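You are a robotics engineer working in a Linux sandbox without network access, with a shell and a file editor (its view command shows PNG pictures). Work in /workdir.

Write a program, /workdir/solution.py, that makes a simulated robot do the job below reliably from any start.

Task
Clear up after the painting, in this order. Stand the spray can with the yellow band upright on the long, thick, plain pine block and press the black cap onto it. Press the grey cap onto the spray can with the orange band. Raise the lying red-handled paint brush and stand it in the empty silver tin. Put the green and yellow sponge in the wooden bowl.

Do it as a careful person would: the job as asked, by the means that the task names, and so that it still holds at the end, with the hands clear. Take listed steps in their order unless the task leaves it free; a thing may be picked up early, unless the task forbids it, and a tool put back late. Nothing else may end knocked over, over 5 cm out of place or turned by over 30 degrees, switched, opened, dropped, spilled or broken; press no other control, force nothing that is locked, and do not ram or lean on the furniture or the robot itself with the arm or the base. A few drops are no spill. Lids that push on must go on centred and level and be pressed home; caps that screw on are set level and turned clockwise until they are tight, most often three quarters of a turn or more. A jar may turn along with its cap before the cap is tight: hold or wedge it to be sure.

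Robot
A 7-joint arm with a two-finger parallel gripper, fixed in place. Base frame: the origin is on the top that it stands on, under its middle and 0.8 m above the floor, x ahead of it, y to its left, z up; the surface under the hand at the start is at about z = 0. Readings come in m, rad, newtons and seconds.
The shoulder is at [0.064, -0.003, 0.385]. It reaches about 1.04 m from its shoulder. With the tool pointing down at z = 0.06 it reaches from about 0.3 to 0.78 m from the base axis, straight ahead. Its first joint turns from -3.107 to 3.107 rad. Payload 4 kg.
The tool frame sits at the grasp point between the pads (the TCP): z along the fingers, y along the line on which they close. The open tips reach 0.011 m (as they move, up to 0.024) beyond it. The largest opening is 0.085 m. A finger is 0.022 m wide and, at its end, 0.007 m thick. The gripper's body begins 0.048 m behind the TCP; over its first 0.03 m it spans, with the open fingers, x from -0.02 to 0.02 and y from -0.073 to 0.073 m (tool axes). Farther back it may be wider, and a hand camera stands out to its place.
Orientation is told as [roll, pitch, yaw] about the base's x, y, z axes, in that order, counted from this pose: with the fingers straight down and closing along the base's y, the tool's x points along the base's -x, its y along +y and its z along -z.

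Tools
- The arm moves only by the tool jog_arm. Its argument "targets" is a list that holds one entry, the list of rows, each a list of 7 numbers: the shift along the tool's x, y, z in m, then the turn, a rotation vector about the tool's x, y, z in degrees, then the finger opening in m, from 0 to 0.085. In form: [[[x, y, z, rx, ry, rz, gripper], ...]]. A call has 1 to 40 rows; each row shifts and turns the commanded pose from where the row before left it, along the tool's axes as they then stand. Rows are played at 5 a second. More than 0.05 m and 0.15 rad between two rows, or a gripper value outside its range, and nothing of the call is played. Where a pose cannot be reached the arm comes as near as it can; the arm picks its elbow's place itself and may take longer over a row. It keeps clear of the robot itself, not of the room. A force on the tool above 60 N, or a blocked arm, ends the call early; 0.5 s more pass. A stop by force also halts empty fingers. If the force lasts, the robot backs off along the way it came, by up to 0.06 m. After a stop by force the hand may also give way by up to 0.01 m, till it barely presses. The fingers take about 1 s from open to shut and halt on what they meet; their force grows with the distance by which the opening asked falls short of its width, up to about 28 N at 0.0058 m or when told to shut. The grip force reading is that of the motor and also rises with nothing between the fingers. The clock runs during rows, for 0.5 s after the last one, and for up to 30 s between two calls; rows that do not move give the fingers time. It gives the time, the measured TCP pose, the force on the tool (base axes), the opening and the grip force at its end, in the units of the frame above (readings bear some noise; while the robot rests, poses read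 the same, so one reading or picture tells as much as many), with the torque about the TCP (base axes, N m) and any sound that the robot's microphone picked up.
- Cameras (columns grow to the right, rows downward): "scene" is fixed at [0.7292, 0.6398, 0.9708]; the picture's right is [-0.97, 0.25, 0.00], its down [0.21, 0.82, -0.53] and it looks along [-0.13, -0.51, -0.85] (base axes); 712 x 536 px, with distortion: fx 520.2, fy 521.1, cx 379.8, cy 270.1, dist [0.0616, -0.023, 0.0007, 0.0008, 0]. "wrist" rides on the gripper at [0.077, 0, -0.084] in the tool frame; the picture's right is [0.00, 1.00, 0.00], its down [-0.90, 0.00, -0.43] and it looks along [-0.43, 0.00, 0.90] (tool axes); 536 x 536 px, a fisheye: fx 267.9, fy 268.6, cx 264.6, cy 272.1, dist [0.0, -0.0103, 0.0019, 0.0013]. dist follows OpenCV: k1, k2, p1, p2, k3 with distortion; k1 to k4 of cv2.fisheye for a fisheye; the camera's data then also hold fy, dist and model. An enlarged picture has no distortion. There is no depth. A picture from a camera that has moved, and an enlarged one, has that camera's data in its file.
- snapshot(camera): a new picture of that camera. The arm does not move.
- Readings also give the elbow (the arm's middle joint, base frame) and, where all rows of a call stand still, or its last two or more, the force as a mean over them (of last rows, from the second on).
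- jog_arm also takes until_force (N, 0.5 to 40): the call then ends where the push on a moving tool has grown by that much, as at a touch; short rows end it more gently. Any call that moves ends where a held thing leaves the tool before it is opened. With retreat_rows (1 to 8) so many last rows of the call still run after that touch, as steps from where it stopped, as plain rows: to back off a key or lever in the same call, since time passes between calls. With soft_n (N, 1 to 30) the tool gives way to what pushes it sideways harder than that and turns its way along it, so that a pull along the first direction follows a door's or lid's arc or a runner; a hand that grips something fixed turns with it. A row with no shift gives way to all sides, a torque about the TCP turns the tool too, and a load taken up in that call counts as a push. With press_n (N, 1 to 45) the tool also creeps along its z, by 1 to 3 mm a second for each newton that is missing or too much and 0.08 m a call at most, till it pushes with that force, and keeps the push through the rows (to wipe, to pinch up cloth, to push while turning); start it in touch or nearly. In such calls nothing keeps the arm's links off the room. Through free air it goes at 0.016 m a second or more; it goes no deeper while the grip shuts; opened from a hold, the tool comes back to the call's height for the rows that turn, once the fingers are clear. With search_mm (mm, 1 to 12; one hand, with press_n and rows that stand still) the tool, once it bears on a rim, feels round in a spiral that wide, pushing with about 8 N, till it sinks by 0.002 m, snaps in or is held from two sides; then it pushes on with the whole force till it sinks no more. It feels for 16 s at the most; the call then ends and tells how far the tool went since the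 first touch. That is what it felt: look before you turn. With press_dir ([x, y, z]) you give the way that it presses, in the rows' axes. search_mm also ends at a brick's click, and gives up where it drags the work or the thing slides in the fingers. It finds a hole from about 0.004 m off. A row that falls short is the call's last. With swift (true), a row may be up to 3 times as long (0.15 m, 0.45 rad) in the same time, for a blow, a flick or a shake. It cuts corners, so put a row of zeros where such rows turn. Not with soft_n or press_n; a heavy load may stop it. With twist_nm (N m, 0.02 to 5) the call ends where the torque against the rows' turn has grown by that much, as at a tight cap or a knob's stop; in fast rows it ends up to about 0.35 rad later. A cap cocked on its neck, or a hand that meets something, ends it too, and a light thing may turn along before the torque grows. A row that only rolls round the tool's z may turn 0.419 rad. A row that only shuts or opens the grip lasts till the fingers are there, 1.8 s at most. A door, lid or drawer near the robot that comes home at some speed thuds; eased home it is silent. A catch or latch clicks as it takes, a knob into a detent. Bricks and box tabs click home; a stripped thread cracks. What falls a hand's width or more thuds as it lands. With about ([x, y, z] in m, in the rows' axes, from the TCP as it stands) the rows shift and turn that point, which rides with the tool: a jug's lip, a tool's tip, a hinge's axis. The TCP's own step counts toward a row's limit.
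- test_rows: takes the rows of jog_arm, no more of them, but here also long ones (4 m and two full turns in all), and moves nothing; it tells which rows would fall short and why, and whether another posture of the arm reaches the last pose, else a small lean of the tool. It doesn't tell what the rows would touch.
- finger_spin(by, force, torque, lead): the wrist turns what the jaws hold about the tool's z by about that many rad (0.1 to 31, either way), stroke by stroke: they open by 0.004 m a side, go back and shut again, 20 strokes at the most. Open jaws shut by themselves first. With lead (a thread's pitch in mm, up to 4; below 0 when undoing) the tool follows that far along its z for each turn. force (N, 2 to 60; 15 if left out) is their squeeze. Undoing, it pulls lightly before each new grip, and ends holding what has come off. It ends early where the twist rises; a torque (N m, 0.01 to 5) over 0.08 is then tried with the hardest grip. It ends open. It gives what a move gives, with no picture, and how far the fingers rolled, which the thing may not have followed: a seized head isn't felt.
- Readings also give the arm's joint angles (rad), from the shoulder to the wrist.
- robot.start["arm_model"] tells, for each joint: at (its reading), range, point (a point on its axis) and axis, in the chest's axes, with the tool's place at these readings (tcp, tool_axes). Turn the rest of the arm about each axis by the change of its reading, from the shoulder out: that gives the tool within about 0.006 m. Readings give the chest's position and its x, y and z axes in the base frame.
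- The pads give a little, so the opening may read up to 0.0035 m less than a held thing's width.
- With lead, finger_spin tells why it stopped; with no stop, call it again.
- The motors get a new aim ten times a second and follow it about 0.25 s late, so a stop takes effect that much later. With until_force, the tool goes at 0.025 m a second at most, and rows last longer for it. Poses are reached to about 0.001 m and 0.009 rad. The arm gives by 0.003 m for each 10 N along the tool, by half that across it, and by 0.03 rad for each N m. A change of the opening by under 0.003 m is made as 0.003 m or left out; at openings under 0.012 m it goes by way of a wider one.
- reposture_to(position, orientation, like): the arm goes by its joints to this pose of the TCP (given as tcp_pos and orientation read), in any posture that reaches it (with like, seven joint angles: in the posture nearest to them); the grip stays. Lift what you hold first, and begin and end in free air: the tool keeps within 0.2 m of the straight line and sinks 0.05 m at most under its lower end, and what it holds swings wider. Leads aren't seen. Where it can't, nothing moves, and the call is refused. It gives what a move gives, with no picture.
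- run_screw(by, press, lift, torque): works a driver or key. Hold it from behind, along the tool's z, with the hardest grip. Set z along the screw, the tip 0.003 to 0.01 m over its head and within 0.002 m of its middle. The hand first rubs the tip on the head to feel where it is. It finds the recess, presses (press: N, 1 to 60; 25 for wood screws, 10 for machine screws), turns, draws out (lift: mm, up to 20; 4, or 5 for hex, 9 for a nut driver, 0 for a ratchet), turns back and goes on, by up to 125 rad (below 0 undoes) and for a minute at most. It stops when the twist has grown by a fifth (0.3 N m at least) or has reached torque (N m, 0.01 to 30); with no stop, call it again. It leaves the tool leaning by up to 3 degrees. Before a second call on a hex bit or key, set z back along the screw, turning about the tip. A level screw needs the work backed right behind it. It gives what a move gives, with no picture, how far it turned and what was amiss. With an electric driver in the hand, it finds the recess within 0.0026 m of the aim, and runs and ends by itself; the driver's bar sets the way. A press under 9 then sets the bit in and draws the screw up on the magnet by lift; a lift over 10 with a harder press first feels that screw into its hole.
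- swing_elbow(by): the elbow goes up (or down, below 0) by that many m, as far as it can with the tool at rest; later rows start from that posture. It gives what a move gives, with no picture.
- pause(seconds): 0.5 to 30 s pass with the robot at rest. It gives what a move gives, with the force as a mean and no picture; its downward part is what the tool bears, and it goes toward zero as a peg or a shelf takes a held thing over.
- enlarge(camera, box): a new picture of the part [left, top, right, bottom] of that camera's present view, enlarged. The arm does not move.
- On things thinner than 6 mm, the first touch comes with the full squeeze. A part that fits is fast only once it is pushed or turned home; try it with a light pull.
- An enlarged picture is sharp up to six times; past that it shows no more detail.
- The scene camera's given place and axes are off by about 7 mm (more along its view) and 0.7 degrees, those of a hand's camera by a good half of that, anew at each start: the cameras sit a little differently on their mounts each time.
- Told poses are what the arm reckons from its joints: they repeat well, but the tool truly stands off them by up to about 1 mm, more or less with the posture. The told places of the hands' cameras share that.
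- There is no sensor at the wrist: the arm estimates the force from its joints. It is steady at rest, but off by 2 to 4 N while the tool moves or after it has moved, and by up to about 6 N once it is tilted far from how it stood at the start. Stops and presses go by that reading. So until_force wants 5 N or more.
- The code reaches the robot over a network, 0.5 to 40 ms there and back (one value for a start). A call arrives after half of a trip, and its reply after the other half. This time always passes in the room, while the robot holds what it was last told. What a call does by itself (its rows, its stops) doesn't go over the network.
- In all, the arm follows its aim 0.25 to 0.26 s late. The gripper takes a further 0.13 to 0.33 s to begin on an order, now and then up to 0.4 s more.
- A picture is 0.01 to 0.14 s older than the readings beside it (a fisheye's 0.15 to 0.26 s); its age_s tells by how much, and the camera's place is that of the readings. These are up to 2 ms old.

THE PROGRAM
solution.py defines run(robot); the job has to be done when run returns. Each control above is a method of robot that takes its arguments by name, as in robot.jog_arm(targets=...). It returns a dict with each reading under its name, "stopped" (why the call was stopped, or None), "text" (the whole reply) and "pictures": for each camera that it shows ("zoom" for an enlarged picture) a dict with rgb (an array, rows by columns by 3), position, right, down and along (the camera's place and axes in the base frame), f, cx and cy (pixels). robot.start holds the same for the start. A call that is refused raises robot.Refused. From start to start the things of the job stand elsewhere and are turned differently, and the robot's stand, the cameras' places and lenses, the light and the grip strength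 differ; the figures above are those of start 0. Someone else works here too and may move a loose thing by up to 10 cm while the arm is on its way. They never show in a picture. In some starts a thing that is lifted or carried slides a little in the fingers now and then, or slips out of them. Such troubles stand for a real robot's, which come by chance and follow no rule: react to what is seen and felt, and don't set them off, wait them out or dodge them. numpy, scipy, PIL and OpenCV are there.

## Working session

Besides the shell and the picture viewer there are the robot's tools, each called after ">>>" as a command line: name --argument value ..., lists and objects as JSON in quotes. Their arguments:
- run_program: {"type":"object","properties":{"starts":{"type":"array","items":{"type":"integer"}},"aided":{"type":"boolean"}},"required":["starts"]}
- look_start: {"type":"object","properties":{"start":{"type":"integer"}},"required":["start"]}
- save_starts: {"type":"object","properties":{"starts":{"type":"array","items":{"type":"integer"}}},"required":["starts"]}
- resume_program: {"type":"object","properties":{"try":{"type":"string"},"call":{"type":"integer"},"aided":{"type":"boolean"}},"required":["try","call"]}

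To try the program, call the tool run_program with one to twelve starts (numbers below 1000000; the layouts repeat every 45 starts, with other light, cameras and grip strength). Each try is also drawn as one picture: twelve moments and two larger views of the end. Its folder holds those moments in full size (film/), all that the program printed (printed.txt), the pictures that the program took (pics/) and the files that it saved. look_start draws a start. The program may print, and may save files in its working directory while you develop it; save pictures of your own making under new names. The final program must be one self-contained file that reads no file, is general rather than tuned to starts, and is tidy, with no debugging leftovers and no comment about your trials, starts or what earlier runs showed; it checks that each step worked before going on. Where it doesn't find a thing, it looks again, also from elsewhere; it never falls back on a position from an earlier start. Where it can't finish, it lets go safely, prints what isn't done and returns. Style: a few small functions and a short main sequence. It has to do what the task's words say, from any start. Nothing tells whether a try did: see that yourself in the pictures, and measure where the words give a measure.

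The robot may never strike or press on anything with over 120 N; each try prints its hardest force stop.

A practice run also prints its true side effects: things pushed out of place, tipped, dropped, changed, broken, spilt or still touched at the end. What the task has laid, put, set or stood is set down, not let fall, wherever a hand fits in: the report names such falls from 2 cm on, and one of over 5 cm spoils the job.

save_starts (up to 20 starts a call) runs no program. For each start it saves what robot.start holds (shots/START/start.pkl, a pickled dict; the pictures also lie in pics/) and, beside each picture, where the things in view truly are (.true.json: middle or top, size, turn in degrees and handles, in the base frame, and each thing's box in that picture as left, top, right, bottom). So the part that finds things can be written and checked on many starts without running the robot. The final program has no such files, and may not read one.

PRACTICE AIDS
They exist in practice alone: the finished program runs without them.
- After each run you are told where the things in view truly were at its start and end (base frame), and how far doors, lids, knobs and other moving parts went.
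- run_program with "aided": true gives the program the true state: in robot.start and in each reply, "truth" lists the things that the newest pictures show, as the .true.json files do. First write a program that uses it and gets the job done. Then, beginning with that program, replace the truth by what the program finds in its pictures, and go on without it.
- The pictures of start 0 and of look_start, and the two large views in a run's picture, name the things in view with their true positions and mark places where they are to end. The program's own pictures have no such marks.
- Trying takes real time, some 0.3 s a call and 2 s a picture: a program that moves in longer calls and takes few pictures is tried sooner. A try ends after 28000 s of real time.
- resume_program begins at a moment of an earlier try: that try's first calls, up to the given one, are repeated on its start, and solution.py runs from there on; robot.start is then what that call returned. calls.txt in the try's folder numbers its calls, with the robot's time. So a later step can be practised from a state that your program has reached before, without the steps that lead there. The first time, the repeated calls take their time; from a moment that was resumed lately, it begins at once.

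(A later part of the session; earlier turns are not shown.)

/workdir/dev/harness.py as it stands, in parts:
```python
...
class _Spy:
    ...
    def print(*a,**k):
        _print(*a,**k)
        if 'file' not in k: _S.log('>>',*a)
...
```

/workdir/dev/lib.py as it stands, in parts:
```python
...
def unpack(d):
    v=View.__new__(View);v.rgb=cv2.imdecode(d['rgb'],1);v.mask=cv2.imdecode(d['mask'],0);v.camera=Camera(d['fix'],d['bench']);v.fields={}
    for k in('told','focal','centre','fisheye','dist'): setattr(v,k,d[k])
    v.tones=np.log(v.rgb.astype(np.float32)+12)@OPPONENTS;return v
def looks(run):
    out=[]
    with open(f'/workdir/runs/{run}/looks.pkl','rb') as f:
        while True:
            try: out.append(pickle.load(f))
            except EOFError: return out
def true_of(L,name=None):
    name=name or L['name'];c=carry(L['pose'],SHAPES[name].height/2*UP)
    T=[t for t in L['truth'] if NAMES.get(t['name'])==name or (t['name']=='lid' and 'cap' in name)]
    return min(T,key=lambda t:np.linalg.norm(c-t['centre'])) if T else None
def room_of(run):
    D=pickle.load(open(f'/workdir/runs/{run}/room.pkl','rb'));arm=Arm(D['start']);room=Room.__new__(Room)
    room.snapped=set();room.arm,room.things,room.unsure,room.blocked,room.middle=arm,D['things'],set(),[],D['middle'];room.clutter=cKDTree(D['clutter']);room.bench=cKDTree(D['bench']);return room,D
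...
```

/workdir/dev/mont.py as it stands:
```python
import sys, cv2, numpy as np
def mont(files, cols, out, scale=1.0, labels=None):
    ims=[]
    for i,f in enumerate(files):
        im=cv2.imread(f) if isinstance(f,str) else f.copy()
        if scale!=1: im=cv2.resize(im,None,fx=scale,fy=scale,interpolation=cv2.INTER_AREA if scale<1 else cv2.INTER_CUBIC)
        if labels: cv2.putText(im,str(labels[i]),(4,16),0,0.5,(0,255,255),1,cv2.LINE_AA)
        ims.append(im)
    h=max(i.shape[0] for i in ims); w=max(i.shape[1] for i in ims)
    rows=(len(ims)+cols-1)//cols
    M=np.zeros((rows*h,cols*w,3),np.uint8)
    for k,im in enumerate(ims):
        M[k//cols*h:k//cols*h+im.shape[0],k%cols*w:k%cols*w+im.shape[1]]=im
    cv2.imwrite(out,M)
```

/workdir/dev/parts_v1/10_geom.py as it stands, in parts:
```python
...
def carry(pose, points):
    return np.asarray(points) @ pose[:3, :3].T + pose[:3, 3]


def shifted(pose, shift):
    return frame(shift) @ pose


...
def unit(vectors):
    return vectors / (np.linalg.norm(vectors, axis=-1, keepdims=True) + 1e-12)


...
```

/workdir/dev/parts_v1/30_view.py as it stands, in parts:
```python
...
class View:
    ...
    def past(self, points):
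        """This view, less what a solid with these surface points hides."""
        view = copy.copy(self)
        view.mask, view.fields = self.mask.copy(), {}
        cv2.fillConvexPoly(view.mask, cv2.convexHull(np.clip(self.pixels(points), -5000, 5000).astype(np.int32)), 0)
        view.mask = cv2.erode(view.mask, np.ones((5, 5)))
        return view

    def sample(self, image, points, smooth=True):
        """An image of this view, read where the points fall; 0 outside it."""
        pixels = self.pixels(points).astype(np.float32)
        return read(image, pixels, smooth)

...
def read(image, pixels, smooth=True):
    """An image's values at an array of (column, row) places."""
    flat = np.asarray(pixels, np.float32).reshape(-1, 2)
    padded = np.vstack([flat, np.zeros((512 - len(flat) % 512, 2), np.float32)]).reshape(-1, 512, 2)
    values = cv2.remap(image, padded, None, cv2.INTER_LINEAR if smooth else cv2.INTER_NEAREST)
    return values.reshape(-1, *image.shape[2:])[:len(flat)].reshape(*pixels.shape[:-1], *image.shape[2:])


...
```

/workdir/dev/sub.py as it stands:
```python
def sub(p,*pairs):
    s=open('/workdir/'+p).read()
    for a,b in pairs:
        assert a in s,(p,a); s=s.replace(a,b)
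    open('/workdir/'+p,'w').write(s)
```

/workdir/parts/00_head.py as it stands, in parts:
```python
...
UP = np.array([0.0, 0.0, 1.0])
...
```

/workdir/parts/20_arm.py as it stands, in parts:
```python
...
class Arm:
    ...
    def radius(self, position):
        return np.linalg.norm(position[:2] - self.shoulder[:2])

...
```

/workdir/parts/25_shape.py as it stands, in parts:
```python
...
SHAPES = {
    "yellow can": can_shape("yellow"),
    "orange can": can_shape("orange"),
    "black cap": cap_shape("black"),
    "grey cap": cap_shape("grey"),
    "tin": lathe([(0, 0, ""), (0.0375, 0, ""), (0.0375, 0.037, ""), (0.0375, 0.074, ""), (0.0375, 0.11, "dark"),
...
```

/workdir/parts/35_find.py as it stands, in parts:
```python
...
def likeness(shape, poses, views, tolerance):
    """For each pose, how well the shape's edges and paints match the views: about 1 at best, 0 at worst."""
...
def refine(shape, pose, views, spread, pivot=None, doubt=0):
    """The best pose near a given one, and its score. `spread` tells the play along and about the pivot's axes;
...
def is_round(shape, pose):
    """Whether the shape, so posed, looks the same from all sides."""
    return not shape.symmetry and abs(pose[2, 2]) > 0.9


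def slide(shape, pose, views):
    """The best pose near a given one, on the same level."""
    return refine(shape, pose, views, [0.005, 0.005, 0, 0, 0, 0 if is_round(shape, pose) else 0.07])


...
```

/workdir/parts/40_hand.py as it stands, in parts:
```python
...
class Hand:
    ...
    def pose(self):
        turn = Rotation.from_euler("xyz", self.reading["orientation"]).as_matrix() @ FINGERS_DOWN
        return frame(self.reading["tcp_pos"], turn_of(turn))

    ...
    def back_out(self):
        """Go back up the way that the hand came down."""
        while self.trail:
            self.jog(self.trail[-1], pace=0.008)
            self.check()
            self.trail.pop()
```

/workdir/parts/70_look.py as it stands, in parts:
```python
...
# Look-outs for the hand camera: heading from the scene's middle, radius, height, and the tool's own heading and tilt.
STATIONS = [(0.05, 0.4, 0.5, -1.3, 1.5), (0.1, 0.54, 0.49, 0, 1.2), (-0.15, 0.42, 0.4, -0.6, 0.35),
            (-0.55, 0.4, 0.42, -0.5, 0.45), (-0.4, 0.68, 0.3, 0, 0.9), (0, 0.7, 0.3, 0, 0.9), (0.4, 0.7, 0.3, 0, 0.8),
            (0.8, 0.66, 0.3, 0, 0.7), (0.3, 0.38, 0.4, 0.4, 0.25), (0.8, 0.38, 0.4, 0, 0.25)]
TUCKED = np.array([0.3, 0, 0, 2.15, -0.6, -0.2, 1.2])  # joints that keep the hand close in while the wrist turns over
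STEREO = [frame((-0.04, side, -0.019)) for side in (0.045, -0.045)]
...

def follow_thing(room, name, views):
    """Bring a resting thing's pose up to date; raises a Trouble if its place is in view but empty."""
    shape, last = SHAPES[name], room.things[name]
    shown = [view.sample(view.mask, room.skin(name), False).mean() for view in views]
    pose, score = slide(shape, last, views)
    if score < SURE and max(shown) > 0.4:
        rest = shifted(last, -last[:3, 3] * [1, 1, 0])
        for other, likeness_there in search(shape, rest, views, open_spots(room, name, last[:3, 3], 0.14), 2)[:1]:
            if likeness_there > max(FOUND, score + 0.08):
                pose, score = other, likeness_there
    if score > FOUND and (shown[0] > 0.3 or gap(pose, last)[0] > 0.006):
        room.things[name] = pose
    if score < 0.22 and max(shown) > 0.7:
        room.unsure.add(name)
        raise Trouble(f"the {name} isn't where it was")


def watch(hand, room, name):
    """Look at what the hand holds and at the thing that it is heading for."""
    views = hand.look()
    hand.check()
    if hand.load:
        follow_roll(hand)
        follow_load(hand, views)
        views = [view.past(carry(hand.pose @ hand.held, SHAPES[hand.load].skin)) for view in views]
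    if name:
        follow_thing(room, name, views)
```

```bash
cd /workdir; cat parts/80_act.py parts/90_main.py; cat dev/harness.py dev/build.sh dev/lg.sh dev/sub.py
```

```text
# ---------------------------------------------------------------- handling

def keep_watch(hand, room, target, way, wanted):
    """Look, and raise a Trouble if the tool's last pose as now known, `wanted()`, is no longer that of the way."""
    watch(hand, room, target)
    if np.any(np.greater(gap(wanted(), way.pose), (0.015, 0.2))):
        raise Trouble("things have moved", weight=0.5)


def close_in(hand, room, target, way, stops, wanted):
    """Go down a way, looking at the target and correcting the aim at each stop."""
    for stop in stops:
        for _ in range(3):
            goal = shifted(wanted(), stop)
            if hand.jog(goal, until_force=9) or gap(hand.pose, goal)[0] > 0.01:
                if not hand.load or hand.holds():
                    room.blocked.append(way.pose)
                raise Trouble(hand.reading["stopped"] or "the hand fell short")
            keep_watch(hand, room, target, way, wanted)
            if np.all(np.less(gap(hand.pose, shifted(wanted(), stop)), (0.003, 0.05))):
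                break
        hand.trail.append(hand.pose)


def reach_for(hand, room, name, way, opening, stops):
    """Bring the empty hand down a way to a thing; returns the way's last pose, corrected for where the thing is."""
    relative = np.linalg.inv(room.things[name]) @ way.pose
    travel(hand, room, way.top)
    hand.fingers(opening)
    close_in(hand, room, name, way, stops, lambda: room.things[name] @ relative)
    return room.things[name] @ relative


def feel_cap(hand, room, name):
    """Feel with the shut fingers which way up a standing cap is, as a dark one looks much the same either way."""
    middle = carry(room.things[name], SHAPES[name].height / 2 * UP)
    dips = [(tilt, aim(middle + 0.008 * UP, room.arm.heading(middle) + turn, tilt) @ frame((0, 0, -tip_reach(0))))
            for tilt in (0, 0.2, 0.4, 0.6) for turn in np.arange(8) * np.pi / 4]
    if way := room.way_to(dips, [0.035], room.gauge(0, name)):
        inside = reach_for(hand, room, name, way, 0, way.stops[:-1])
        hand.jog(inside, pace=0.002, until_force=6)
        if (gap(hand.pose, inside)[0] > 0.009) != (room.things[name][2, 2] > 0):
            room.things[name] = room.things[name] @ rests(name)[2]
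        hand.back_out()


def take(hand, room, name, grip, way):
    reach_for(hand, room, name, way, grip.taking, way.stops)
    hand.fingers(grip.holding)
    if not hand.pinches() or abs(hand.opening - grip.width) > 0.007:
        hand.fingers(grip.taking)
        room.unsure.add(name)
        room.blocked.append(way.pose)
        raise Trouble("the fingers missed it")
    hand.load, hand.held, hand.grip = name, np.linalg.inv(grip.pose), grip
    room.snapped.discard(name)
    hand.trail = [shifted(hand.pose, LOW * UP)]
    hand.back_out()


def draw(hand, room, name, way, shift):
    """Draw a flat thing over the bench under the finger tips."""
    hand.jog(reach_for(hand, room, name, way, RAKES[name][0], way.stops[:-1]), pace=0.002, until_force=7)
    hand.jog(shifted(hand.pose, shift), pace=0.007, until_force=18)
    room.things[name] = shifted(room.things[name], shift)
    room.unsure.add(name)
    hand.trail = [shifted(hand.pose, 0.1 * UP)]
    hand.back_out()


def fetch(hand, room, name, host, limit):
    """Take a thing with a grip that serves to put it on its host or, failing that, to lay it more handily."""
    choose = grip_chooser(room, name, host)
    if plan := choose(room.things[name], limit):
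        take(hand, room, name, *plan)
    elif name in RAKES and (plan := plan_draw(room, name, choose, limit)):
        draw(hand, room, name, *plan)
    elif plan := grip_chooser(room, name, None)(room.things[name]):
        take(hand, room, name, *plan)
    else:
        room.unsure.add(name)
        raise Trouble("no way to take it", weight=2)


def bring(hand, room, host, way, wanted):
    """Carry the load to the second stop of a way, with an eye on it and on the host."""
    gauge, load = room.gauge(hand.opening, hand.load, hand.held), carry(hand.held, SHAPES[hand.load].skin)
    route = room.low_route(hand.joints, way.second, gauge, load)
    if not route:
        room.blocked.append(way.pose)
        raise Trouble("no clear way for the arm")
    for left, posture in zip(range(len(route), 0, -1), route):
        hand.swing(posture)
        if left % 2 == 0:
            keep_watch(hand, room, host, way, wanted)
    hand.trail = [shifted(way.pose, way.stops[0])]


def press_home(hand):
    """Push the held cap down, a little at a time, until it snaps on; then ease off."""
    for _ in range(24):
        if "snap" in str(hand.reading.get("heard")) or hand.reading["ft_force"][2] > 48:
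            break
        hand.jog(shifted(hand.pose, -0.0015 * UP))
    snapped = "snap" in str(hand.reading.get("heard"))
    hand.jog(shifted(hand.pose, max(hand.reading["ft_force"][2] - 3, 0) / 3300 * UP))
    if not snapped:
        raise Trouble("it didn't snap on", weight=2)


def let_go(hand, room, pose):
    """Open the fingers on a thing that should now be at this pose, and back away."""
    room.things[hand.load] = pose
    room.unsure.add(hand.load)
    hand.load = hand.held = None
    hand.fingers(hand.grip.leaving)
    hand.back_out()


def put(hand, room, host, limit):
    """Set the held thing down on its host or, if there is no good way to that, on a free place of the bench."""
    name = hand.load
    watch(hand, room, None)
    way = host and way_to_put(room, name, hand.held, hand.grip, host, goals_for(room, name, host), hand.joints, limit)
    if not way:
        host, way = None, way_to_lay(room, name, hand.held, hand.grip, hand.joints)
    if not way:
        raise Trouble("no way to put it down", weight=4)
    seat = np.linalg.inv(room.things.get(host, np.eye(4))) @ way.pose @ hand.held

    def wanted():
        return room.things.get(host, np.eye(4)) @ seat @ np.linalg.inv(hand.held)

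    bring(hand, room, host, way, wanted)
    close_in(hand, room, host, way, way.stops[1:-1], wanted)
    hand.jog(shifted(wanted(), -0.006 * UP), pace=0.0015, until_force=6)
    short, is_capping = gap(hand.pose, wanted())[0], host and kind(name) == "cap"
    if is_capping and hand.holds() and abs(short - 0.03) < 0.006:
        hand.held = hand.held @ rests(name)[2]
        raise Trouble("it is upside down")
    if short > 0.02 or not hand.holds():
        raise Trouble("it didn't come down to its place")
    if is_capping:
        press_home(hand)
        room.snapped.add(name)
    let_go(hand, room, wanted() @ hand.held)


def note_loss(hand, room):
    """Mark a lost load, and its host if that is near, to be looked for, and plan to rise clear of them.
    What the fingers have caught by an end is first set down where it is."""
    name, below = hand.load, hand.pose[:3, 3] * [1, 1, 0]
    if hand.pinches():
        height = carry(hand.pose @ hand.held, SHAPES[name].skin)[:, 2].min()
        hand.jog(shifted(hand.pose, -height * UP), pace=0.004, until_force=5)
        hand.fingers(OPEN)
    if np.linalg.norm(room.things[HOSTS[name]][:2, 3] - below[:2]) < 0.15:
        room.unsure.add(HOSTS[name])
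    room.things[name] = frame(below)
    room.unsure.add(name)
    hand.load = hand.held = None
    gauge = room.gauge(hand.opening, name)
    for rise in () if hand.trail and hand.trail[0][2, 3] > hand.pose[2, 3] + 0.04 else (0.12, 0.08, 0.04):
        path = room.arm.follow(hand.joints, shifted(hand.pose, rise * UP))
        if path and gauge(path).min() > 0.005:
            hand.trail = [shifted(hand.pose, rise * UP)]
            break


def recover(hand, room):
    """After a trouble: note a lost load, and get back into free air."""
    for _ in range(4):
        try:
            hand.reading = hand.robot.pause(seconds=1)
            if hand.load and not hand.holds():
                note_loss(hand, room)
            hand.back_out()
            return
        except Trouble as trouble:
            print(f"backing out: {trouble}")
    hand.trail = []


# ---------------------------------------------------------------- the job

# Each thing with its host, in the order of the job.
HOSTS = {"yellow can": "block", "black cap": "yellow can", "grey cap": "orange can", "brush": "tin", "sponge": "bowl"}
# Where the middle of each kind of thing belongs in the frame of its host, and how far it may be off.
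HOMES = {"can": ((0, 0, 0.128), (0.068, 0.015, 0.01)), "cap": ((0, 0, 0.173), (0.025, 0.025, 0.015)),
         "brush": ((0, 0, 0.11), (0.04, 0.04, 0.025)), "sponge": ((0, 0, 0.04), (0.04, 0.04, 0.025))}
TRIES = 12


def is_home(room, name, pose):
    """Whether a thing at this pose is on its host; a cap must also have snapped on."""
    if HOSTS.get(name) not in room.things or (kind(name) == "cap" and name not in room.snapped):
        return False
    middle = carry(np.linalg.inv(room.things[HOSTS[name]]) @ pose, SHAPES[name].height / 2 * UP)
    place, leeway = HOMES[kind(name)]
    return bool(np.all(np.abs(middle - place) < leeway))


def steps_left(hand, room):
    """The things that haven't been seen on their hosts, in order."""
    return [name for name in HOSTS
            if name in room.unsure or name == hand.load or not is_home(room, name, room.things[name])]


def advance(hand, room, name, limit):
    """Do what comes next to get a thing onto its host; `limit` is the highest price that a plan may have."""
    host = HOSTS[name]
    if hand.load:
        put(hand, room, host if hand.load == name and host not in room.unsure else None, limit)
    elif host in room.unsure or name in room.unsure:
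        find_again(hand, room, host if host in room.unsure else name)
    elif room.things[host][2, 2] < 0.9:
        raise Trouble(f"the {host} has fallen over", weight=TRIES)
    else:
        fetch(hand, room, name, host, limit)


def wind_up(hand, room):
    """Set down what the hand still holds, and tell what isn't done."""
    for _ in range(3):
        try:
            if hand.load:
                put(hand, room, None, np.inf)
        except Trouble as trouble:
            print(f"setting down: {trouble}")
            recover(hand, room)
    for name in steps_left(hand, room):
        print(f"not done: {name} to {HOSTS[name]}")


def run(robot):
    hand = Hand(robot)
    room = Room(hand.arm, robot.start["pictures"]["scene"])
    survey(hand, room)
    tries = dict.fromkeys(HOSTS, 0.0)
    while name := next((name for name in steps_left(hand, room) if tries[name] < TRIES), None):
        try:
            advance(hand, room, name, FAIR_PRICE + 0.5 * tries[name])
            tries[name] += 0.2
        except Trouble as trouble:
            print(f"{name}: {trouble}")
            tries[name] += trouble.weight
            recover(hand, room)
    wind_up(hand, room)


import pickle as _pk,time as _tm
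_N={'black spray paint can':'yellow can','gray primer spray can':'orange can','pine offcut':'block','paint brush':'brush','brush tin':'tin','sponge':'sponge','wooden candy bowl':'bowl'}
class _Spy:
    def __init__(s,r): s.r=r;s.start=r.start;s.Refused=r.Refused;s.truth=[];s.n=0;s.t=0;s.f=open('log.txt','w');s.looks=[];s.pic=0;s.seen={}
    def log(s,*a): print(f'[{s.n} {s.t:.0f}s p{s.pic}]',*a,file=s.f,flush=True)
    def __getattr__(s,k):
        def f(**kw):
            try: v=getattr(s.r,k)(**kw)
            except s.Refused as e: s.log('REFUSED',k,np.round(kw.get('like',0),2),str(e)[:150]);raise
            s.n+=1;s.t=v.get('time',s.t)
            if k=='snapshot':
                s.pic+=1
                if kw['camera']=='wrist': s.truth=[]
                s.truth=s.truth+(v.get('truth') or [])
            if v.get('stopped') or v.get('heard'): s.log(k,'STOP',v.get('stopped'),'HEARD',v.get('heard'),np.round(v['ft_force'],1),np.round(v['tcp_pos'],4),v['opening'])
            return v
        return f
def _err(name,pose):
    c=carry(pose,SHAPES[name].height/2*UP);T=[t for t in _S.truth if _N.get(t['name'])==name or (t['name']=='lid' and 'cap' in name)]
    if not T: return f'at {np.round(c,3)}'
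    t=min(T,key=lambda t:np.linalg.norm(c-t['centre']));return f'err {np.round((c-t["centre"])*1e3,1)}'
def _wrap(n,before=None,after=None):
    f=globals()[n]
    def g(*a,**k):
        if before: before(*a,**k)
        r=f(*a,**k)
        if after: after(r,*a,**k)
        return r
    globals()[n]=g
def _pack(v): return dict(rgb=cv2.imencode('.png',v.rgb)[1],mask=cv2.imencode('.png',v.mask)[1],told=v.told,focal=v.focal,centre=v.centre,fisheye=v.fisheye,dist=v.dist,fix=v.camera.fix,bench=v.camera.bench)
def _keep(what,name,pose,views,**k):
    with open('looks.pkl','ab') as f: _pk.dump(dict(what=what,name=name,pose=pose,views=[_pack(v) for v in views],truth=_S.truth,tool=_H[0].pose,opening=_H[0].opening,n=_S.n,**k),f)
_H=[];_G=[]
def _sc(name,pose,views): return '/'.join(f'{likeness(HANDLE if name=='brush' and abs(pose[2,0])>.8 and not _H[0].load else SHAPES[name],pose[None],V,0.0015)[0]:.2f}' for V in [views]+[[v] for v in views[-2:]])+' shown '+'/'.join(f'{v.sample(v.mask,carry(pose,SHAPES[name].skin),False).mean():.1f}' for v in views[-2:])
_wrap('follow_thing',lambda room,name,views:_keep('thing',name,room.things[name],views),lambda r,room,name,views:_S.log('  thing',name,_sc(name,room.things[name],views),_err(name,room.things[name])))
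def _fl(r,hand,views):
    d=hand.held@hand.grip.pose;_S.log('  load',hand.load,_sc(hand.load,hand.pose@hand.held,views),_err(hand.load,hand.pose@hand.held),'slid',np.round(d[[0,2],3]*1e3),round(turn_of(d)[1],2),round(hand.opening,4),hand.reading['grasp_force'])
_wrap('follow_load',lambda hand,views:_keep('load',hand.load,hand.pose@hand.held,views),_fl)
_look=Hand.look
def _lk(s,*a):
    v=_look(s,*a);_G[:]=(_G+v)[-2:];return v
Hand.look=_lk
def _fa(r,hand,room,name): _keep('again',name,room.things[name],_G);_S.log('found',name,_sc(name,room.things[name],_G),_err(name,room.things[name]),np.round(room.things[name][2,:3],2))
_wrap('find_again',lambda hand,room,name:_S.log('find_again',name),_fa)
_wrap('best_nearby',None,lambda r,room,name,last,views:(_keep('near',name,last,views[-2:],result=r,things=dict(room.things),k=len(views)),_S.log('  near',name,round(r[1],2),_err(name,r[0]),np.round(r[0][2,:3],2))))
_wrap('feel_cap',None,lambda r,hand,room,name:_S.log('FELT',np.round(room.things[name][2,:3],2)))
_wrap('take',lambda hand,room,name,grip,way:_S.log('TAKE',name,'grip',[i for i,x in enumerate(grips_for(name)) if np.allclose(x.pose,grip.pose)],round(way.cost,2),np.round(way.end,2),np.round(way.stops[0],2)))
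_fg=Hand.fingers
def _fg2(s,o):
    _fg(s,o)
    if o<.05: _S.log('  fingers',o,s.opening,s.reading['grasp_force'])
Hand.fingers=_fg2
_wrap('draw',lambda hand,room,name,way,shift:_S.log('DRAW',np.round(shift,2)))
_wrap('close_in',lambda hand,room,target,way,stops,wanted:hand.load and _S.log('PUT',hand.load,target,round(way.cost,2),np.round(way.end,2),np.round(way.stops[0],2)))
_wrap('let_go',lambda hand,room,pose:_S.log('let go',np.round(hand.pose[:3,3],4),np.round(hand.reading['ft_force'],1),hand.opening,np.round((hand.pose@hand.held)[:3,3],4)))
_wrap('bring',lambda hand,room,host,way,wanted:_S.log('BRING',hand.load,host,round(way.cost,2),np.round(way.pose[:3,3],3)))
_wrap('note_loss',lambda hand,room:_S.log('LOST',hand.load,np.round(hand.pose[:3,3],3)))
_wrap('recover',lambda hand,room:_S.log('RECOVER',np.round(hand.pose[:3,3],3)))
_wrap('visit',None,lambda r,hand,room,pose,beside=():beside and not r and _S.log('skipped station',np.round(pose[:3,3],2)))
def _sv(r,hand,room):
    _S.log('survey',{n:np.round(p[:2,3],3).tolist() for n,p in room.things.items()},room.unsure,f'cpu {_tm.process_time():.0f}')
    _pk.dump(dict(things=room.things,clutter=room.clutter.data,bench=room.bench.data,cams={k:(c.fix,c.bench) for k,c in hand.cameras.items()},start={k:v for k,v in _S.start.items() if k!='pictures'},middle=room.middle),open('room.pkl','wb'))
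_wrap('survey',lambda hand,room:_H.append(hand),_sv)
_wrap('calibrate',None,lambda r,views,middle:_keep('survey',None,middle,views))
_run=run;_print=print
def run(robot):
    global _S,print
    _S=_Spy(robot)
    def print(*a,**k):
        _print(*a,**k)
        if 'file' not in k: _S.log('>>',*a)
    _run(_S);_S.log('end',f'cpu {_tm.process_time():.0f}')
#!/bin/sh
cd /workdir
case "$1" in final) cat parts/[0-9]*.py;; scen) cat parts/[0-9]*.py dev/harness.py dev/scen.py;; *) cat parts/[0-9]*.py dev/harness.py;; esac > solution.py
python -c "import solution"; wc -l solution.py
#!/bin/sh
cut -c1-210 /workdir/runs/$1/log.txt | grep -v '  fingers\|  thing\|  load\|skipped\|force on the tool changed\|PUT \|find_again\|survey' | sed 's/; the commanded pose.*HEARD/ /; s/; the commanded.*//; s/  */ /g'
def sub(p,*pairs):
    s=open('/workdir/'+p).read()
    for a,b in pairs:
        assert a in s,(p,a); s=s.replace(a,b)
    open('/workdir/'+p,'w').write(s)
```

```bash
cd /workdir; ls runs | tail -50 | tr '\n' ' '; echo; for r in runs/02[2-5]_*; do grep -B1 "things have moved\|isn't where" $r/log.txt | grep -v '^--' | sed "s#^#$(basename $r) #" | cut -c1-150; done | grep -v ">>.*things have moved" | head -80
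```

```text
014_start2 014_start22 014_start41 014_start44 015_start2 016_start0 016_start10 016_start13 016_start18 016_start22 016_start41 016_start44 017_start42 018_start0 019_start101 019_start47 019_start55 019_start61 019_start77 019_start87 020_start47 020_start55 021_start93 021_start94 021_start95 021_start96 021_start97 021_start98 022_start94 022_start98 023_start97 023_start99 024_start102 024_start103 024_start104 024_start105 024_start106 024_start107 024_start95 024_start96 025_start103 025_start105 025_start108 025_start109 025_start110 025_start111 025_start112 025_start113 026_start109 027_start108 
022_start94 [929 1107s p323]   thing grey cap 0.69/0.64/0.66 shown 0.9/1.0 err [0.2 0.9 0. ]
022_start98 [270 392s p94]   thing yellow can 0.40/0.36/0.39 shown 0.9/0.7 err [-0.2 -0.5  0. ]
023_start99 [682 839s p241]   thing bowl 0.43/0.44/0.33 shown 0.6/0.6 err [ 1.1 -0.  -1. ]
023_start99 [719 882s p253]   load sponge 0.53/0.48/0.52 shown 0.7/0.7 err [-0.7  3.   2.4] slid [-0.  3.] 0.05 0.046 5.4
024_start104 [415 498s p139]   thing brush 0.68/0.62/0.65 shown 0.8/1.0 err [-1.1 -2.5 -0.5]
024_start105 [611 946s p192]   thing bowl 0.42/0.18/0.38 shown 0.1/0.7 err [-144.5   -8.7   -1. ]
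024_start105 [671 1015s p216]   thing bowl 0.46/0.47/0.40 shown 0.9/1.0 err [-0.9 -2.8 -1. ]
024_start96 [163 208s p50]   thing block 0.45/0.21/0.48 shown 0.2/0.5 err [7.  5.9 0. ]
025_start103 [293 372s p94]   load brush 0.38/0.37/0.33 shown 0.6/0.6 err [-1.2  1.5  3.3] slid [ 4. -3.] -0.02 0.0264 43.8
025_start103 [293 372s p94] >> brush: the tin isn't where it was
025_start105 [437 550s p148]   thing bowl 0.37/0.34/0.34 shown 0.6/0.4 err [-138.4   -5.1   -1. ]
025_start105 [450 564s p154]   thing bowl 0.44/0.40/0.40 shown 0.1/1.0 err [-0.4 -3.2 -1. ]
025_start109 [345 415s p114]   thing tin 0.45/0.45/0.07 shown 0.8/0.0 err [13.  -6.8  0. ]
025_start113 [289 360s p90]   thing brush 0.66/0.70/0.51 shown 0.9/0.8 err [-1.3 -1.4 -0.5]
```

```bash
cd /workdir; cat dev/lib.py; cat dev/tour1.py | head -40
```

```text
import glob,sys,pickle,json,time
sys.path.insert(0,'/workdir/dev')
from mont import mont
for _f in sorted(glob.glob('/workdir/parts/[0-9]*.py')): exec(compile(open(_f).read(),_f,'exec'))
np.set_printoptions(precision=3,suppress=True,linewidth=200)
def start(s): return pickle.load(open(f'/workdir/shots/{s}/start.pkl','rb'))
def loadpic(f):
    p=json.load(open(f[:-4]+'.json')); p['rgb']=cv2.imread(f)[:,:,::-1].copy(); return p
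def plotcloud(P,yaw=-45,out='view/a.png',rng=(-.4,1.1,-.5,1.3),S=600,extra=None):
    Q=P@Rotation.from_euler('z',yaw,degrees=True).as_matrix()
    def draw(u,v,w,sel,rng):
        im=np.zeros((int((rng[3]-rng[2])*S),int((rng[1]-rng[0])*S),3),np.uint8)
        x=((u-rng[0])*S).astype(int);y=((rng[3]-v)*S).astype(int);ok=sel&(x>=0)&(y>=0)&(x<im.shape[1])&(y<im.shape[0])
        o=np.argsort(w[ok]);col=cv2.applyColorMap(np.clip(np.sqrt(np.clip(Q[ok,2][o],0,1)/0.7)*255+10,0,255).astype(np.uint8),cv2.COLORMAP_TURBO)[:,0]
        im[y[ok][o],x[ok][o]]=col
        for g in np.arange(-1,1.5,.1):
            xx=int((g-rng[0])*S);yy=int((rng[3]-g)*S)
            if 0<=xx<im.shape[1]: im[::6,xx]=120;cv2.putText(im,f'{g:.1f}',(xx,12),0,.4,(255,255,255))
            if 0<=yy<im.shape[0]: im[yy,::6]=120;cv2.putText(im,f'{g:.1f}',(0,yy),0,.4,(255,255,255))
        return im
    a=draw(Q[:,0],Q[:,1],Q[:,2],Q[:,2]>-.05,rng);b=draw(Q[:,0],Q[:,2],Q[:,1],(Q[:,1]<1.1)&(Q[:,1]>.25),(rng[0],rng[1],-.1,1.1))
    mont([a,b],2,out)
import os
def surveys():
    out={}
    for f in sorted(glob.glob('/workdir/runs/*/survey.pkl')):
        n=f.split('/')[-2]
        if int(n[:3])>=15 or n=='012_start1': out[int(n.split('start')[1])]=f
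    return out
NAMES={'black spray paint can':'yellow can','gray primer spray can':'orange can','pine offcut':'block','paint brush':'brush','brush tin':'tin','sponge':'sponge','wooden candy bowl':'bowl'}
def truths(D):
    T={};lids=[]
    for d in [x for t in D['tri'] for x in t]+D['scenes']:
        for t in d['truth'] or []:
            if t['name'] in NAMES:
                yaw=np.radians(t.get('yaw',0))
                if t['name']=='sponge':
                    c=np.array(t['corners'])[:,:2];e=max((c[1]-c[0],c[2]-c[1]),key=np.linalg.norm);yaw=np.arctan2(e[1],e[0])
                T[NAMES[t['name']]]=np.array([*t['centre'][:2],yaw])
            if t['name']=='lid' and not any(np.hypot(*(np.array(t['centre'][:2])-l))<.02 for l in lids): lids.append(np.array(t['centre'][:2]))
    if len(lids)==2:
        b=T['block'][:2];lids.sort(key=lambda l:np.linalg.norm(l-b));T['black cap']=np.r_[lids[0],0];T['grey cap']=np.r_[lids[1],0]
    return T
def load(s,recal=False):
    f=surveys()[s];D=pickle.load(open(f,'rb'));arm=Arm(D['start']);sc=D['start']['pictures']['scene']
    mid=sc['position']-sc['along']*sc['position'][2]/sc['along'][2]
    cams={k:Camera(np.eye(4),np.zeros(3)) for k in('wrist','scene')}
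    mk=lambda d:View(d['pic'],cams[d['cam']],arm.balls(d['q'],hand_balls(OPEN)))
    if recal or not os.path.exists(f+'.cal'):
        calibrate([mk(t[0]) for t in D['tri']]+[mk(d) for d in D['scenes'][-1:]],mid);pickle.dump({k:(c.fix,c.bench) for k,c in cams.items()},open(f+'.cal','wb'))
    cams={k:Camera(*v) for k,v in pickle.load(open(f+'.cal','rb')).items()}
    D.update(arm=arm,cams=cams,mid=mid,V=[[mk(d) for d in t] for t in D['tri']],S=[mk(d) for d in D['scenes']],T=truths(D))
    return D
def overlay(v,shape,pose,half=None,size=300,im=None):
    eye=carry(np.linalg.inv(pose),v.eye);fr=np.sum(shape.normals*(eye-shape.faces),1)>0;a,b=fr[shape.sides];vis=(a!=b)|(shape.marked&(a|b))
    A=v.pixels(carry(pose,shape.edges-shape.tangents/2))[vis];B=v.pixels(carry(pose,shape.edges+shape.tangents/2))[vis]
    c=(A.min(0)+A.max(0))/2;half=half or np.ptp(A,axis=0).max()*.7+4;k=size/2/half
    M=np.array([[k,0,size/2-k*c[0]],[0,k,size/2-k*c[1]]]);im=cv2.warpAffine((v.rgb[:,:,::-1]*(.6+.4*v.mask[...,None])).astype(np.uint8),M,(size,size),flags=cv2.INTER_CUBIC)
    for p,q in zip(A,B): cv2.line(im,tuple(((p*k+M[:,2])*16).astype(int)),tuple((((p+q)/2*k+M[:,2])*16).astype(int)),(255,255,0),1,16,4)
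    return im
def cloud(s):
    f=surveys()[s]+'.cloud'
    if not os.path.exists(f):
        D=load(s);P=[]
        for t in D['V']:
            p=carry(t[0].pose,surface(*t));P.append((p,np.linalg.norm(p-t[0].eye,axis=1)))
        pickle.dump((P,D['T']),open(f,'wb'))
    return pickle.load(open(f,'rb'))
def unpack(d):
    v=View.__new__(View);v.rgb=cv2.imdecode(d['rgb'],1);v.mask=cv2.imdecode(d['mask'],0);v.camera=Camera(d['fix'],d['bench']);v.fields={}
    for k in('told','focal','centre','fisheye','dist'): setattr(v,k,d[k])
    v.tones=np.log(v.rgb.astype(np.float32)+12)@OPPONENTS;return v
def looks(run):
    out=[]
    with open(f'/workdir/runs/{run}/looks.pkl','rb') as f:
        while True:
            try: out.append(pickle.load(f))
            except EOFError: return out
def true_of(L,name=None):
    name=name or L['name'];c=carry(L['pose'],SHAPES[name].height/2*UP)
    T=[t for t in L['truth'] if NAMES.get(t['name'])==name or (t['name']=='lid' and 'cap' in name)]
    return min(T,key=lambda t:np.linalg.norm(c-t['centre'])) if T else None
def room_of(run):
    D=pickle.load(open(f'/workdir/runs/{run}/room.pkl','rb'));arm=Arm(D['start']);room=Room.__new__(Room)
    room.snapped=set();room.arm,room.things,room.unsure,room.blocked,room.middle=arm,D['things'],set(),[],D['middle'];room.clutter=cKDTree(D['clutter']);room.bench=cKDTree(D['bench']);return room,D
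def picviews(run,idx,opening=OPEN):
    """views from the pics folder (wrist pose gives the posture)"""
    room,D=room_of(run);cams={k:Camera(*v) for k,v in D['cams'].items()};arm=room.arm
    F={int(os.path.basename(f).split('_')[0]):f for f in glob.glob(f'/workdir/runs/{run}/pics/*.png')};out=[];balls=np.zeros((0,4))
    for i in idx:
        p=loadpic(F[i]);cam='wrist' if 'wrist' in F[i] else 'scene'
        if cam=='wrist':
            told=frame(p['position'],turn_of(np.c_[p['right'],p['down'],p['along']]))
            tool=told@np.linalg.inv(frame((0.077,0,-0.084),turn_of(np.c_[[0,1,0],[-0.9026,0,-0.4305],[-0.4305,0,0.9026]])))
            q=arm.postures(tool);hb=hand_balls(opening);balls=arm.balls(q[0],hb) if q else np.c_[carry(tool,hb[:,:3]),hb[:,3]]
        out.append(View(p,cams[cam],balls))
    return out
exec(open('/workdir/dev/lib.py').read())
for f in sorted(glob.glob('/workdir/runs/02[1-4]*/room.pkl')):
    run=f.split('/')[-2];R,D=room_of(run);a=R.arm;g=R.gauge(OPEN);m=a.heading(R.middle);Q=[np.array(D['start']['joint angles']),TUCKED+m*np.eye(7)[0]]
    for turn,radius,height,yaw,tilt in STATIONS: Q.append(a.postures(aim(a.polar(m+turn,radius,height),m+turn+yaw,tilt))[0])
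    print(run,[int(1e3*g(np.linspace(x,y,25)).min()) for x,y in zip(Q,Q[1:])])
```

```bash
cd /workdir/dev; python - <<'E'
from sub import sub
sub('parts/70_look.py',
("""STATIONS = [(0.05, 0.4, 0.5, -1.3, 1.5), (0.1, 0.54, 0.49, 0, 1.2), (-0.15, 0.42, 0.4, -0.6, 0.35),
            (-0.55, 0.4, 0.42, -0.5, 0.45), (-0.4, 0.68, 0.3, 0, 0.9), (0, 0.7, 0.3, 0, 0.9), (0.4, 0.7, 0.3, 0, 0.8),
            (0.8, 0.66, 0.3, 0, 0.7), (0.3, 0.38, 0.4, 0.4, 0.25), (0.8, 0.38, 0.4, 0, 0.25)]
""","""STATIONS = [(0.05, 0.4, 0.5, -1.3, 1.5), (-0.3, 0.4, 0.5, -1.3, 1.5), (-0.65, 0.4, 0.5, -1.3, 1.5),
            (0.1, 0.54, 0.49, 0, 1.2), (-0.15, 0.42, 0.4, -0.6, 0.35), (-0.55, 0.4, 0.42, -0.5, 0.45),
            (-0.4, 0.68, 0.3, 0, 0.9), (0, 0.7, 0.3, 0, 0.9), (0.4, 0.7, 0.3, 0, 0.8), (0.8, 0.66, 0.3, 0, 0.7),
            (0.3, 0.38, 0.4, 0.4, 0.25), (0.8, 0.38, 0.4, 0, 0.25)]
"""),
("""def follow_thing(room, name, views):
    \"\"\"Bring a resting thing's pose up to date; raises a Trouble if its place is in view but empty.\"\"\"
    shape, last = SHAPES[name], room.things[name]
""","""def clear_view(room, name, view, skins):
    \"\"\"A view, less what is hidden by those of the solids with these skins that stand in front of a thing.\"\"\"
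    own = room.skin(name)
    for skin in skins:
        is_nearer = np.linalg.norm(skin.mean(0) - view.eye) < np.linalg.norm(own.mean(0) - view.eye)
        if is_nearer and cKDTree(unit(skin - view.eye)).query(unit(own - view.eye))[0].min() < 0.02:
            view = view.past(skin)
    return view


def follow_thing(room, name, views):
    \"\"\"Bring a resting thing's pose up to date; raises a Trouble if its place is in view but empty.\"\"\"
    shape, last = SHAPES[name], room.things[name]
"""),
("""    if name:
        follow_thing(room, name, views)""","""    if name:
        others = [room.skin(other) for other in set(room.things) - room.unsure - {name, hand.load, HOSTS.get(name)}]
        follow_thing(room, name, [clear_view(room, name, view, others) for view in views])"""),
)
sub('parts/80_act.py',
("""    hand.trail = [shifted(hand.pose, LOW * UP)]
    hand.back_out()
""","""    inward = unit((room.arm.shoulder - hand.pose[:3, 3]) * [1, 1, 0]) * (room.arm.radius(hand.pose[:3, 3]) > 0.9)
    hand.trail = [shifted(hand.pose, LOW * (UP + inward))]
    hand.back_out()
"""),
("""    for _ in range(4):
        try:
            hand.reading = hand.robot.pause(seconds=1)""","""    for _ in range(3):
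        try:
            hand.reading = hand.robot.pause(seconds=1)"""),
("""            print(f"backing out: {trouble}")
""","""            print(f"backing out: {trouble}")
            if "blocked" in str(trouble):
                break
"""))
E
cat > ft1.py <<'E'
exec(open('/workdir/dev/lib.py').read())
for run in sys.argv[1:]:
    room,D=room_of(run);load=None;bad=[]
    LL=looks(run);cnt=0
    for i,L in enumerate(LL):
        if L['what']=='again': room.things[L['name']]=L['pose']
        if L['what']!='thing': continue
        load=LL[i-1]['name'] if LL[i-1]['what']=='load' and LL[i-1]['n']==L['n'] else None
        name=L['name'];T=true_of(L);views=[unpack(d) for d in L['views']];out=[]
        room.things[name]=L['pose']
        others=[room.skin(o) for o in set(room.things)-{name,load,HOSTS.get(name)}]
        V2=[clear_view(room,name,v,others) for v in views]
        if all(a is b for a,b in zip(views,V2)): continue
        cnt+=1
        for V in (views,V2):
            room.things[name]=L['pose'];al=''
            try: follow_thing(room,name,V)
            except Trouble: al='ALARM'
            e=np.linalg.norm((carry(room.things[name],SHAPES[name].height/2*UP)-T['centre'])[:2])*1e3 if T else -1
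            out.append((round(e,1),al,[round(v.sample(v.mask,room.skin(name),False).mean(),1) for v in V]))
        if abs(out[0][0]-out[1][0])>1.5 or out[0][1] or out[1][1] or out[1][0]>6: print(run,L['n'],name,*out,flush=True)
    print(run,'masked looks',cnt,flush=True)
E
cd /workdir; sed -n 1,12p runs/025_start109/log.txt | cut -c1-200; grep -n -i "block" runs/025_start109/log.txt | grep STOP | cut -c1-260; time python dev/ft1.py 025_start103 025_start105 025_start109 024_start105 024_start96 | sed 's/np.float64//g'
```

```text
[45 56s p12] skipped station [ 0.74 -0.02  0.3 ]
[94 105s p28] survey {'yellow can': [0.667, 0.746], 'orange can': [0.558, 0.163], 'black cap': [0.368, 0.127], 'grey cap': [0.439, 0.042], 'tin': [0.901, 0.118], 'bowl': [0.321, -0.047], 'block': [0.4
[94 105s p28] TAKE yellow can grip [0] 0.18 [ 0.93  1.52  0.    0.7  -0.48 -0.3   0.4 ] [0.   0.   0.18]
[101 142s p30]   thing yellow can 0.54/0.61/0.41 shown 0.7/1.0 err [ 1.  -1.1 -0.3]
[105 146s p32]   thing yellow can 0.51/0.56/0.41 shown 0.8/1.0 err [ 1.  -1.2 -0.3]
[109 149s p34]   thing yellow can 0.51/0.56/0.34 shown 0.9/0.8 err [ 1.  -0.9 -0.3]
[113 153s p36]   thing yellow can 0.53/0.53/0.42 shown 0.9/0.6 err [ 0.8 -0.8 -0.3]
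[117 157s p38]   thing yellow can 0.48/0.49/0.41 shown 1.0/0.5 err [ 1.9 -0.1 -0.3]
[118 160s p38]   fingers 0.0 0.0655 35.5
[119 162s p38] jog_arm STOP stopped in row 5: the arm was blocked; the commanded pose is now the measured one HEARD None [-4.9  2.2 -5.5] [0.6571 0.7348 0.1068] 0.0655
[119 162s p38] >> yellow can: stopped in row 5: the arm was blocked; the commanded pose is now the measured one
[119 162s p38] RECOVER [0.657 0.735 0.107]
10:[119 162s p38] jog_arm STOP stopped in row 5: the arm was blocked; the commanded pose is now the measured one HEARD None [-4.9  2.2 -5.5] [0.6571 0.7348 0.1068] 0.0655
13:[121 165s p38] jog_arm STOP stopped in row 5: the arm was blocked; the commanded pose is now the measured one HEARD None [-5.1  0.7 -4.7] [0.6575 0.7339 0.1067] 0.0655
15:[123 169s p38] jog_arm STOP stopped in row 5: the arm was blocked; the commanded pose is now the measured one HEARD None [-5.5  2.4 -4.4] [0.6567 0.7343 0.1068] 0.0655
17:[125 172s p38] jog_arm STOP stopped in row 5: the arm was blocked; the commanded pose is now the measured one HEARD None [-6.5  1.1 -5.3] [0.6574 0.7341 0.1079] 0.0655
19:[127 176s p38] jog_arm STOP stopped in row 5: the arm was blocked; the commanded pose is now the measured one HEARD None [-4.9  0.4 -5. ] [0.6566 0.7345 0.108 ] 0.0655
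025_start103 masked looks 7
025_start105 437 bowl ((138.6), '', [(0.6), (0.4)]) ((2.9), '', [(0.0), (0.4)])
025_start105 445 bowl ((138.5), '', [(0.9), (0.4)]) ((2.7), '', [(0.0), (0.4)])
025_start105 masked looks 6
025_start109 masked looks 9
024_start105 611 bowl ((144.8), '', [(0.1), (0.7)]) ((3.3), '', [(0.2), (0.4)])
024_start105 666 bowl ((144.8), '', [(0.2), (0.0)]) ((144.8), '', [(0.2), (0.0)])
024_start105 688 bowl ((2.4), '', [(0.5), (0.7)]) ((7.6), '', [(0.5), (0.2)])
024_start105 masked looks 6
024_start96 masked looks 1
real	0m18.272s
user	0m17.347s
sys	0m0.766s
```

```bash
cd /workdir; cat > dev/ft2.py <<'E'
exec(open('/workdir/dev/lib.py').read())
run='025_start103'
for L in looks(run):
    if L['what']=='thing' and L['name']=='tin' and L['n']<300:
        V=[unpack(d) for d in L['views']];sk=carry(L['pose'],SHAPES['tin'].skin)
        print(L['n'],[round(v.sample(v.mask,sk,False).mean(),2) for v in V],[round(likeness(SHAPES['tin'],L['pose'][None],W,0.0015)[0],2) for W in (V,V[:1],V[1:])],slide(SHAPES['tin'],L['pose'],V)[1],[round(np.linalg.norm(v.eye-L['pose'][:3,3]),2) for v in V])
E
python dev/ft2.py | sed 's/np.float64//g'; grep -h "  thing" runs/02[45]*/log.txt | awk '{for(i=1;i<=NF;i++) if($i=="shown"){split($(i-1),s,"/"); if(s[1]<0.3) print}}' | cut -c1-120
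```

```text
287 [(0.0), (0.82)] [(0.6), (0.07), (0.6)] 0.6113244644237618 [(0.48), (1.42)]
293 [(0.0), (0.74)] [(0.17), (0.07), (0.17)] 0.17380054718075544 [(0.45), (1.42)]
[302 365s p99]   thing tin 0.29/0.07/0.29 shown 0.0/0.8 err [0.2 0.3 0. ]
[322 385s p107]   thing tin 0.26/0.08/0.25 shown 0.0/0.8 err [0.2 0.3 0. ]
[309 382s p105]   thing yellow can 0.16/0.16/0.07 shown 0.3/0.0 err [ 1.  -1.  -0.3]
[666 1010s p214]   thing bowl 0.05/0.05/0.07 shown 0.2/0.0 err [-144.5   -8.7   -1. ]
[405 497s p135]   thing bowl 0.07/0.07/0.07 shown 0.0/0.0 err [ 0.5 -2.9 -1. ]
[303 353s p100]   thing tin 0.18/0.18/0.07 shown 0.5/0.0 err [-1.6  0.4  0. ]
[308 358s p102]   thing tin 0.27/0.21/0.21 shown 0.1/0.5 err [-1.6  0.4  0. ]
[134 175s p44]   thing block 0.25/0.22/0.19 shown 0.1/0.1 err [5.  4.9 0. ]
[396 512s p134]   thing tin 0.25/0.07/0.25 shown 0.0/0.8 err [0.7 0.6 0. ]
[143 192s p44]   thing block 0.13/0.12/0.10 shown 0.1/0.0 err [0.4 0.3 0. ]
[354 424s p118]   thing tin 0.17/0.07/0.17 shown 0.0/0.7 err [13.  -6.8  0. ]
[360 429s p120]   thing tin 0.16/0.07/0.16 shown 0.0/0.5 err [13.  -6.8  0. ]
[364 433s p122]   thing tin 0.13/0.07/0.13 shown 0.0/0.2 err [13.  -6.8  0. ]
[368 438s p124]   thing tin 0.15/0.15/0.07 shown 0.1/0.0 err [13.  -6.8  0. ]
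[357 448s p114]   thing tin 0.28/0.07/0.28 shown 0.0/0.8 err [0.5 0.9 0. ]
```

```bash
cd /workdir/dev; python - <<'E'
from sub import sub
sub('parts/70_look.py',
("    if score < 0.22 and max(shown) > 0.7:","    if score < 0.22 and np.any(np.greater(shown, (0.7, 0.8))):"))
E
cat > ft3.py <<'E'
exec(open('/workdir/dev/lib.py').read())
res=[]
for f in sorted(glob.glob('/workdir/runs/025*/looks.pkl')):
    run=f.split('/')[-2]
    for L in looks(run):
        if L['what']!='thing': continue
        name=L['name'];T=true_of(L);V=[unpack(d) for d in L['views']];sh=SHAPES[name]
        if not T: continue
        e=lambda p:np.linalg.norm((carry(p,sh.height/2*UP)-T['centre'])[:2])*1e3
        sp=[0.005,0.005,0,0,0,0 if is_round(sh,L['pose']) else 0.07]
        row=[e(L['pose'])]
        for d in (0,0.04,0.08):
            p,s=refine(sh,L['pose'],V,sp,doubt=d);row+=[e(p),s]
        res.append((run,L['n'],name,row))
pickle.dump(res,open('/workdir/dev/ft3.pkl','wb'))
E
cd ..; dev/build.sh; (nice python dev/ft3.py > dev/ft3.out 2>&1 &)
```

```text
1655 solution.py
```

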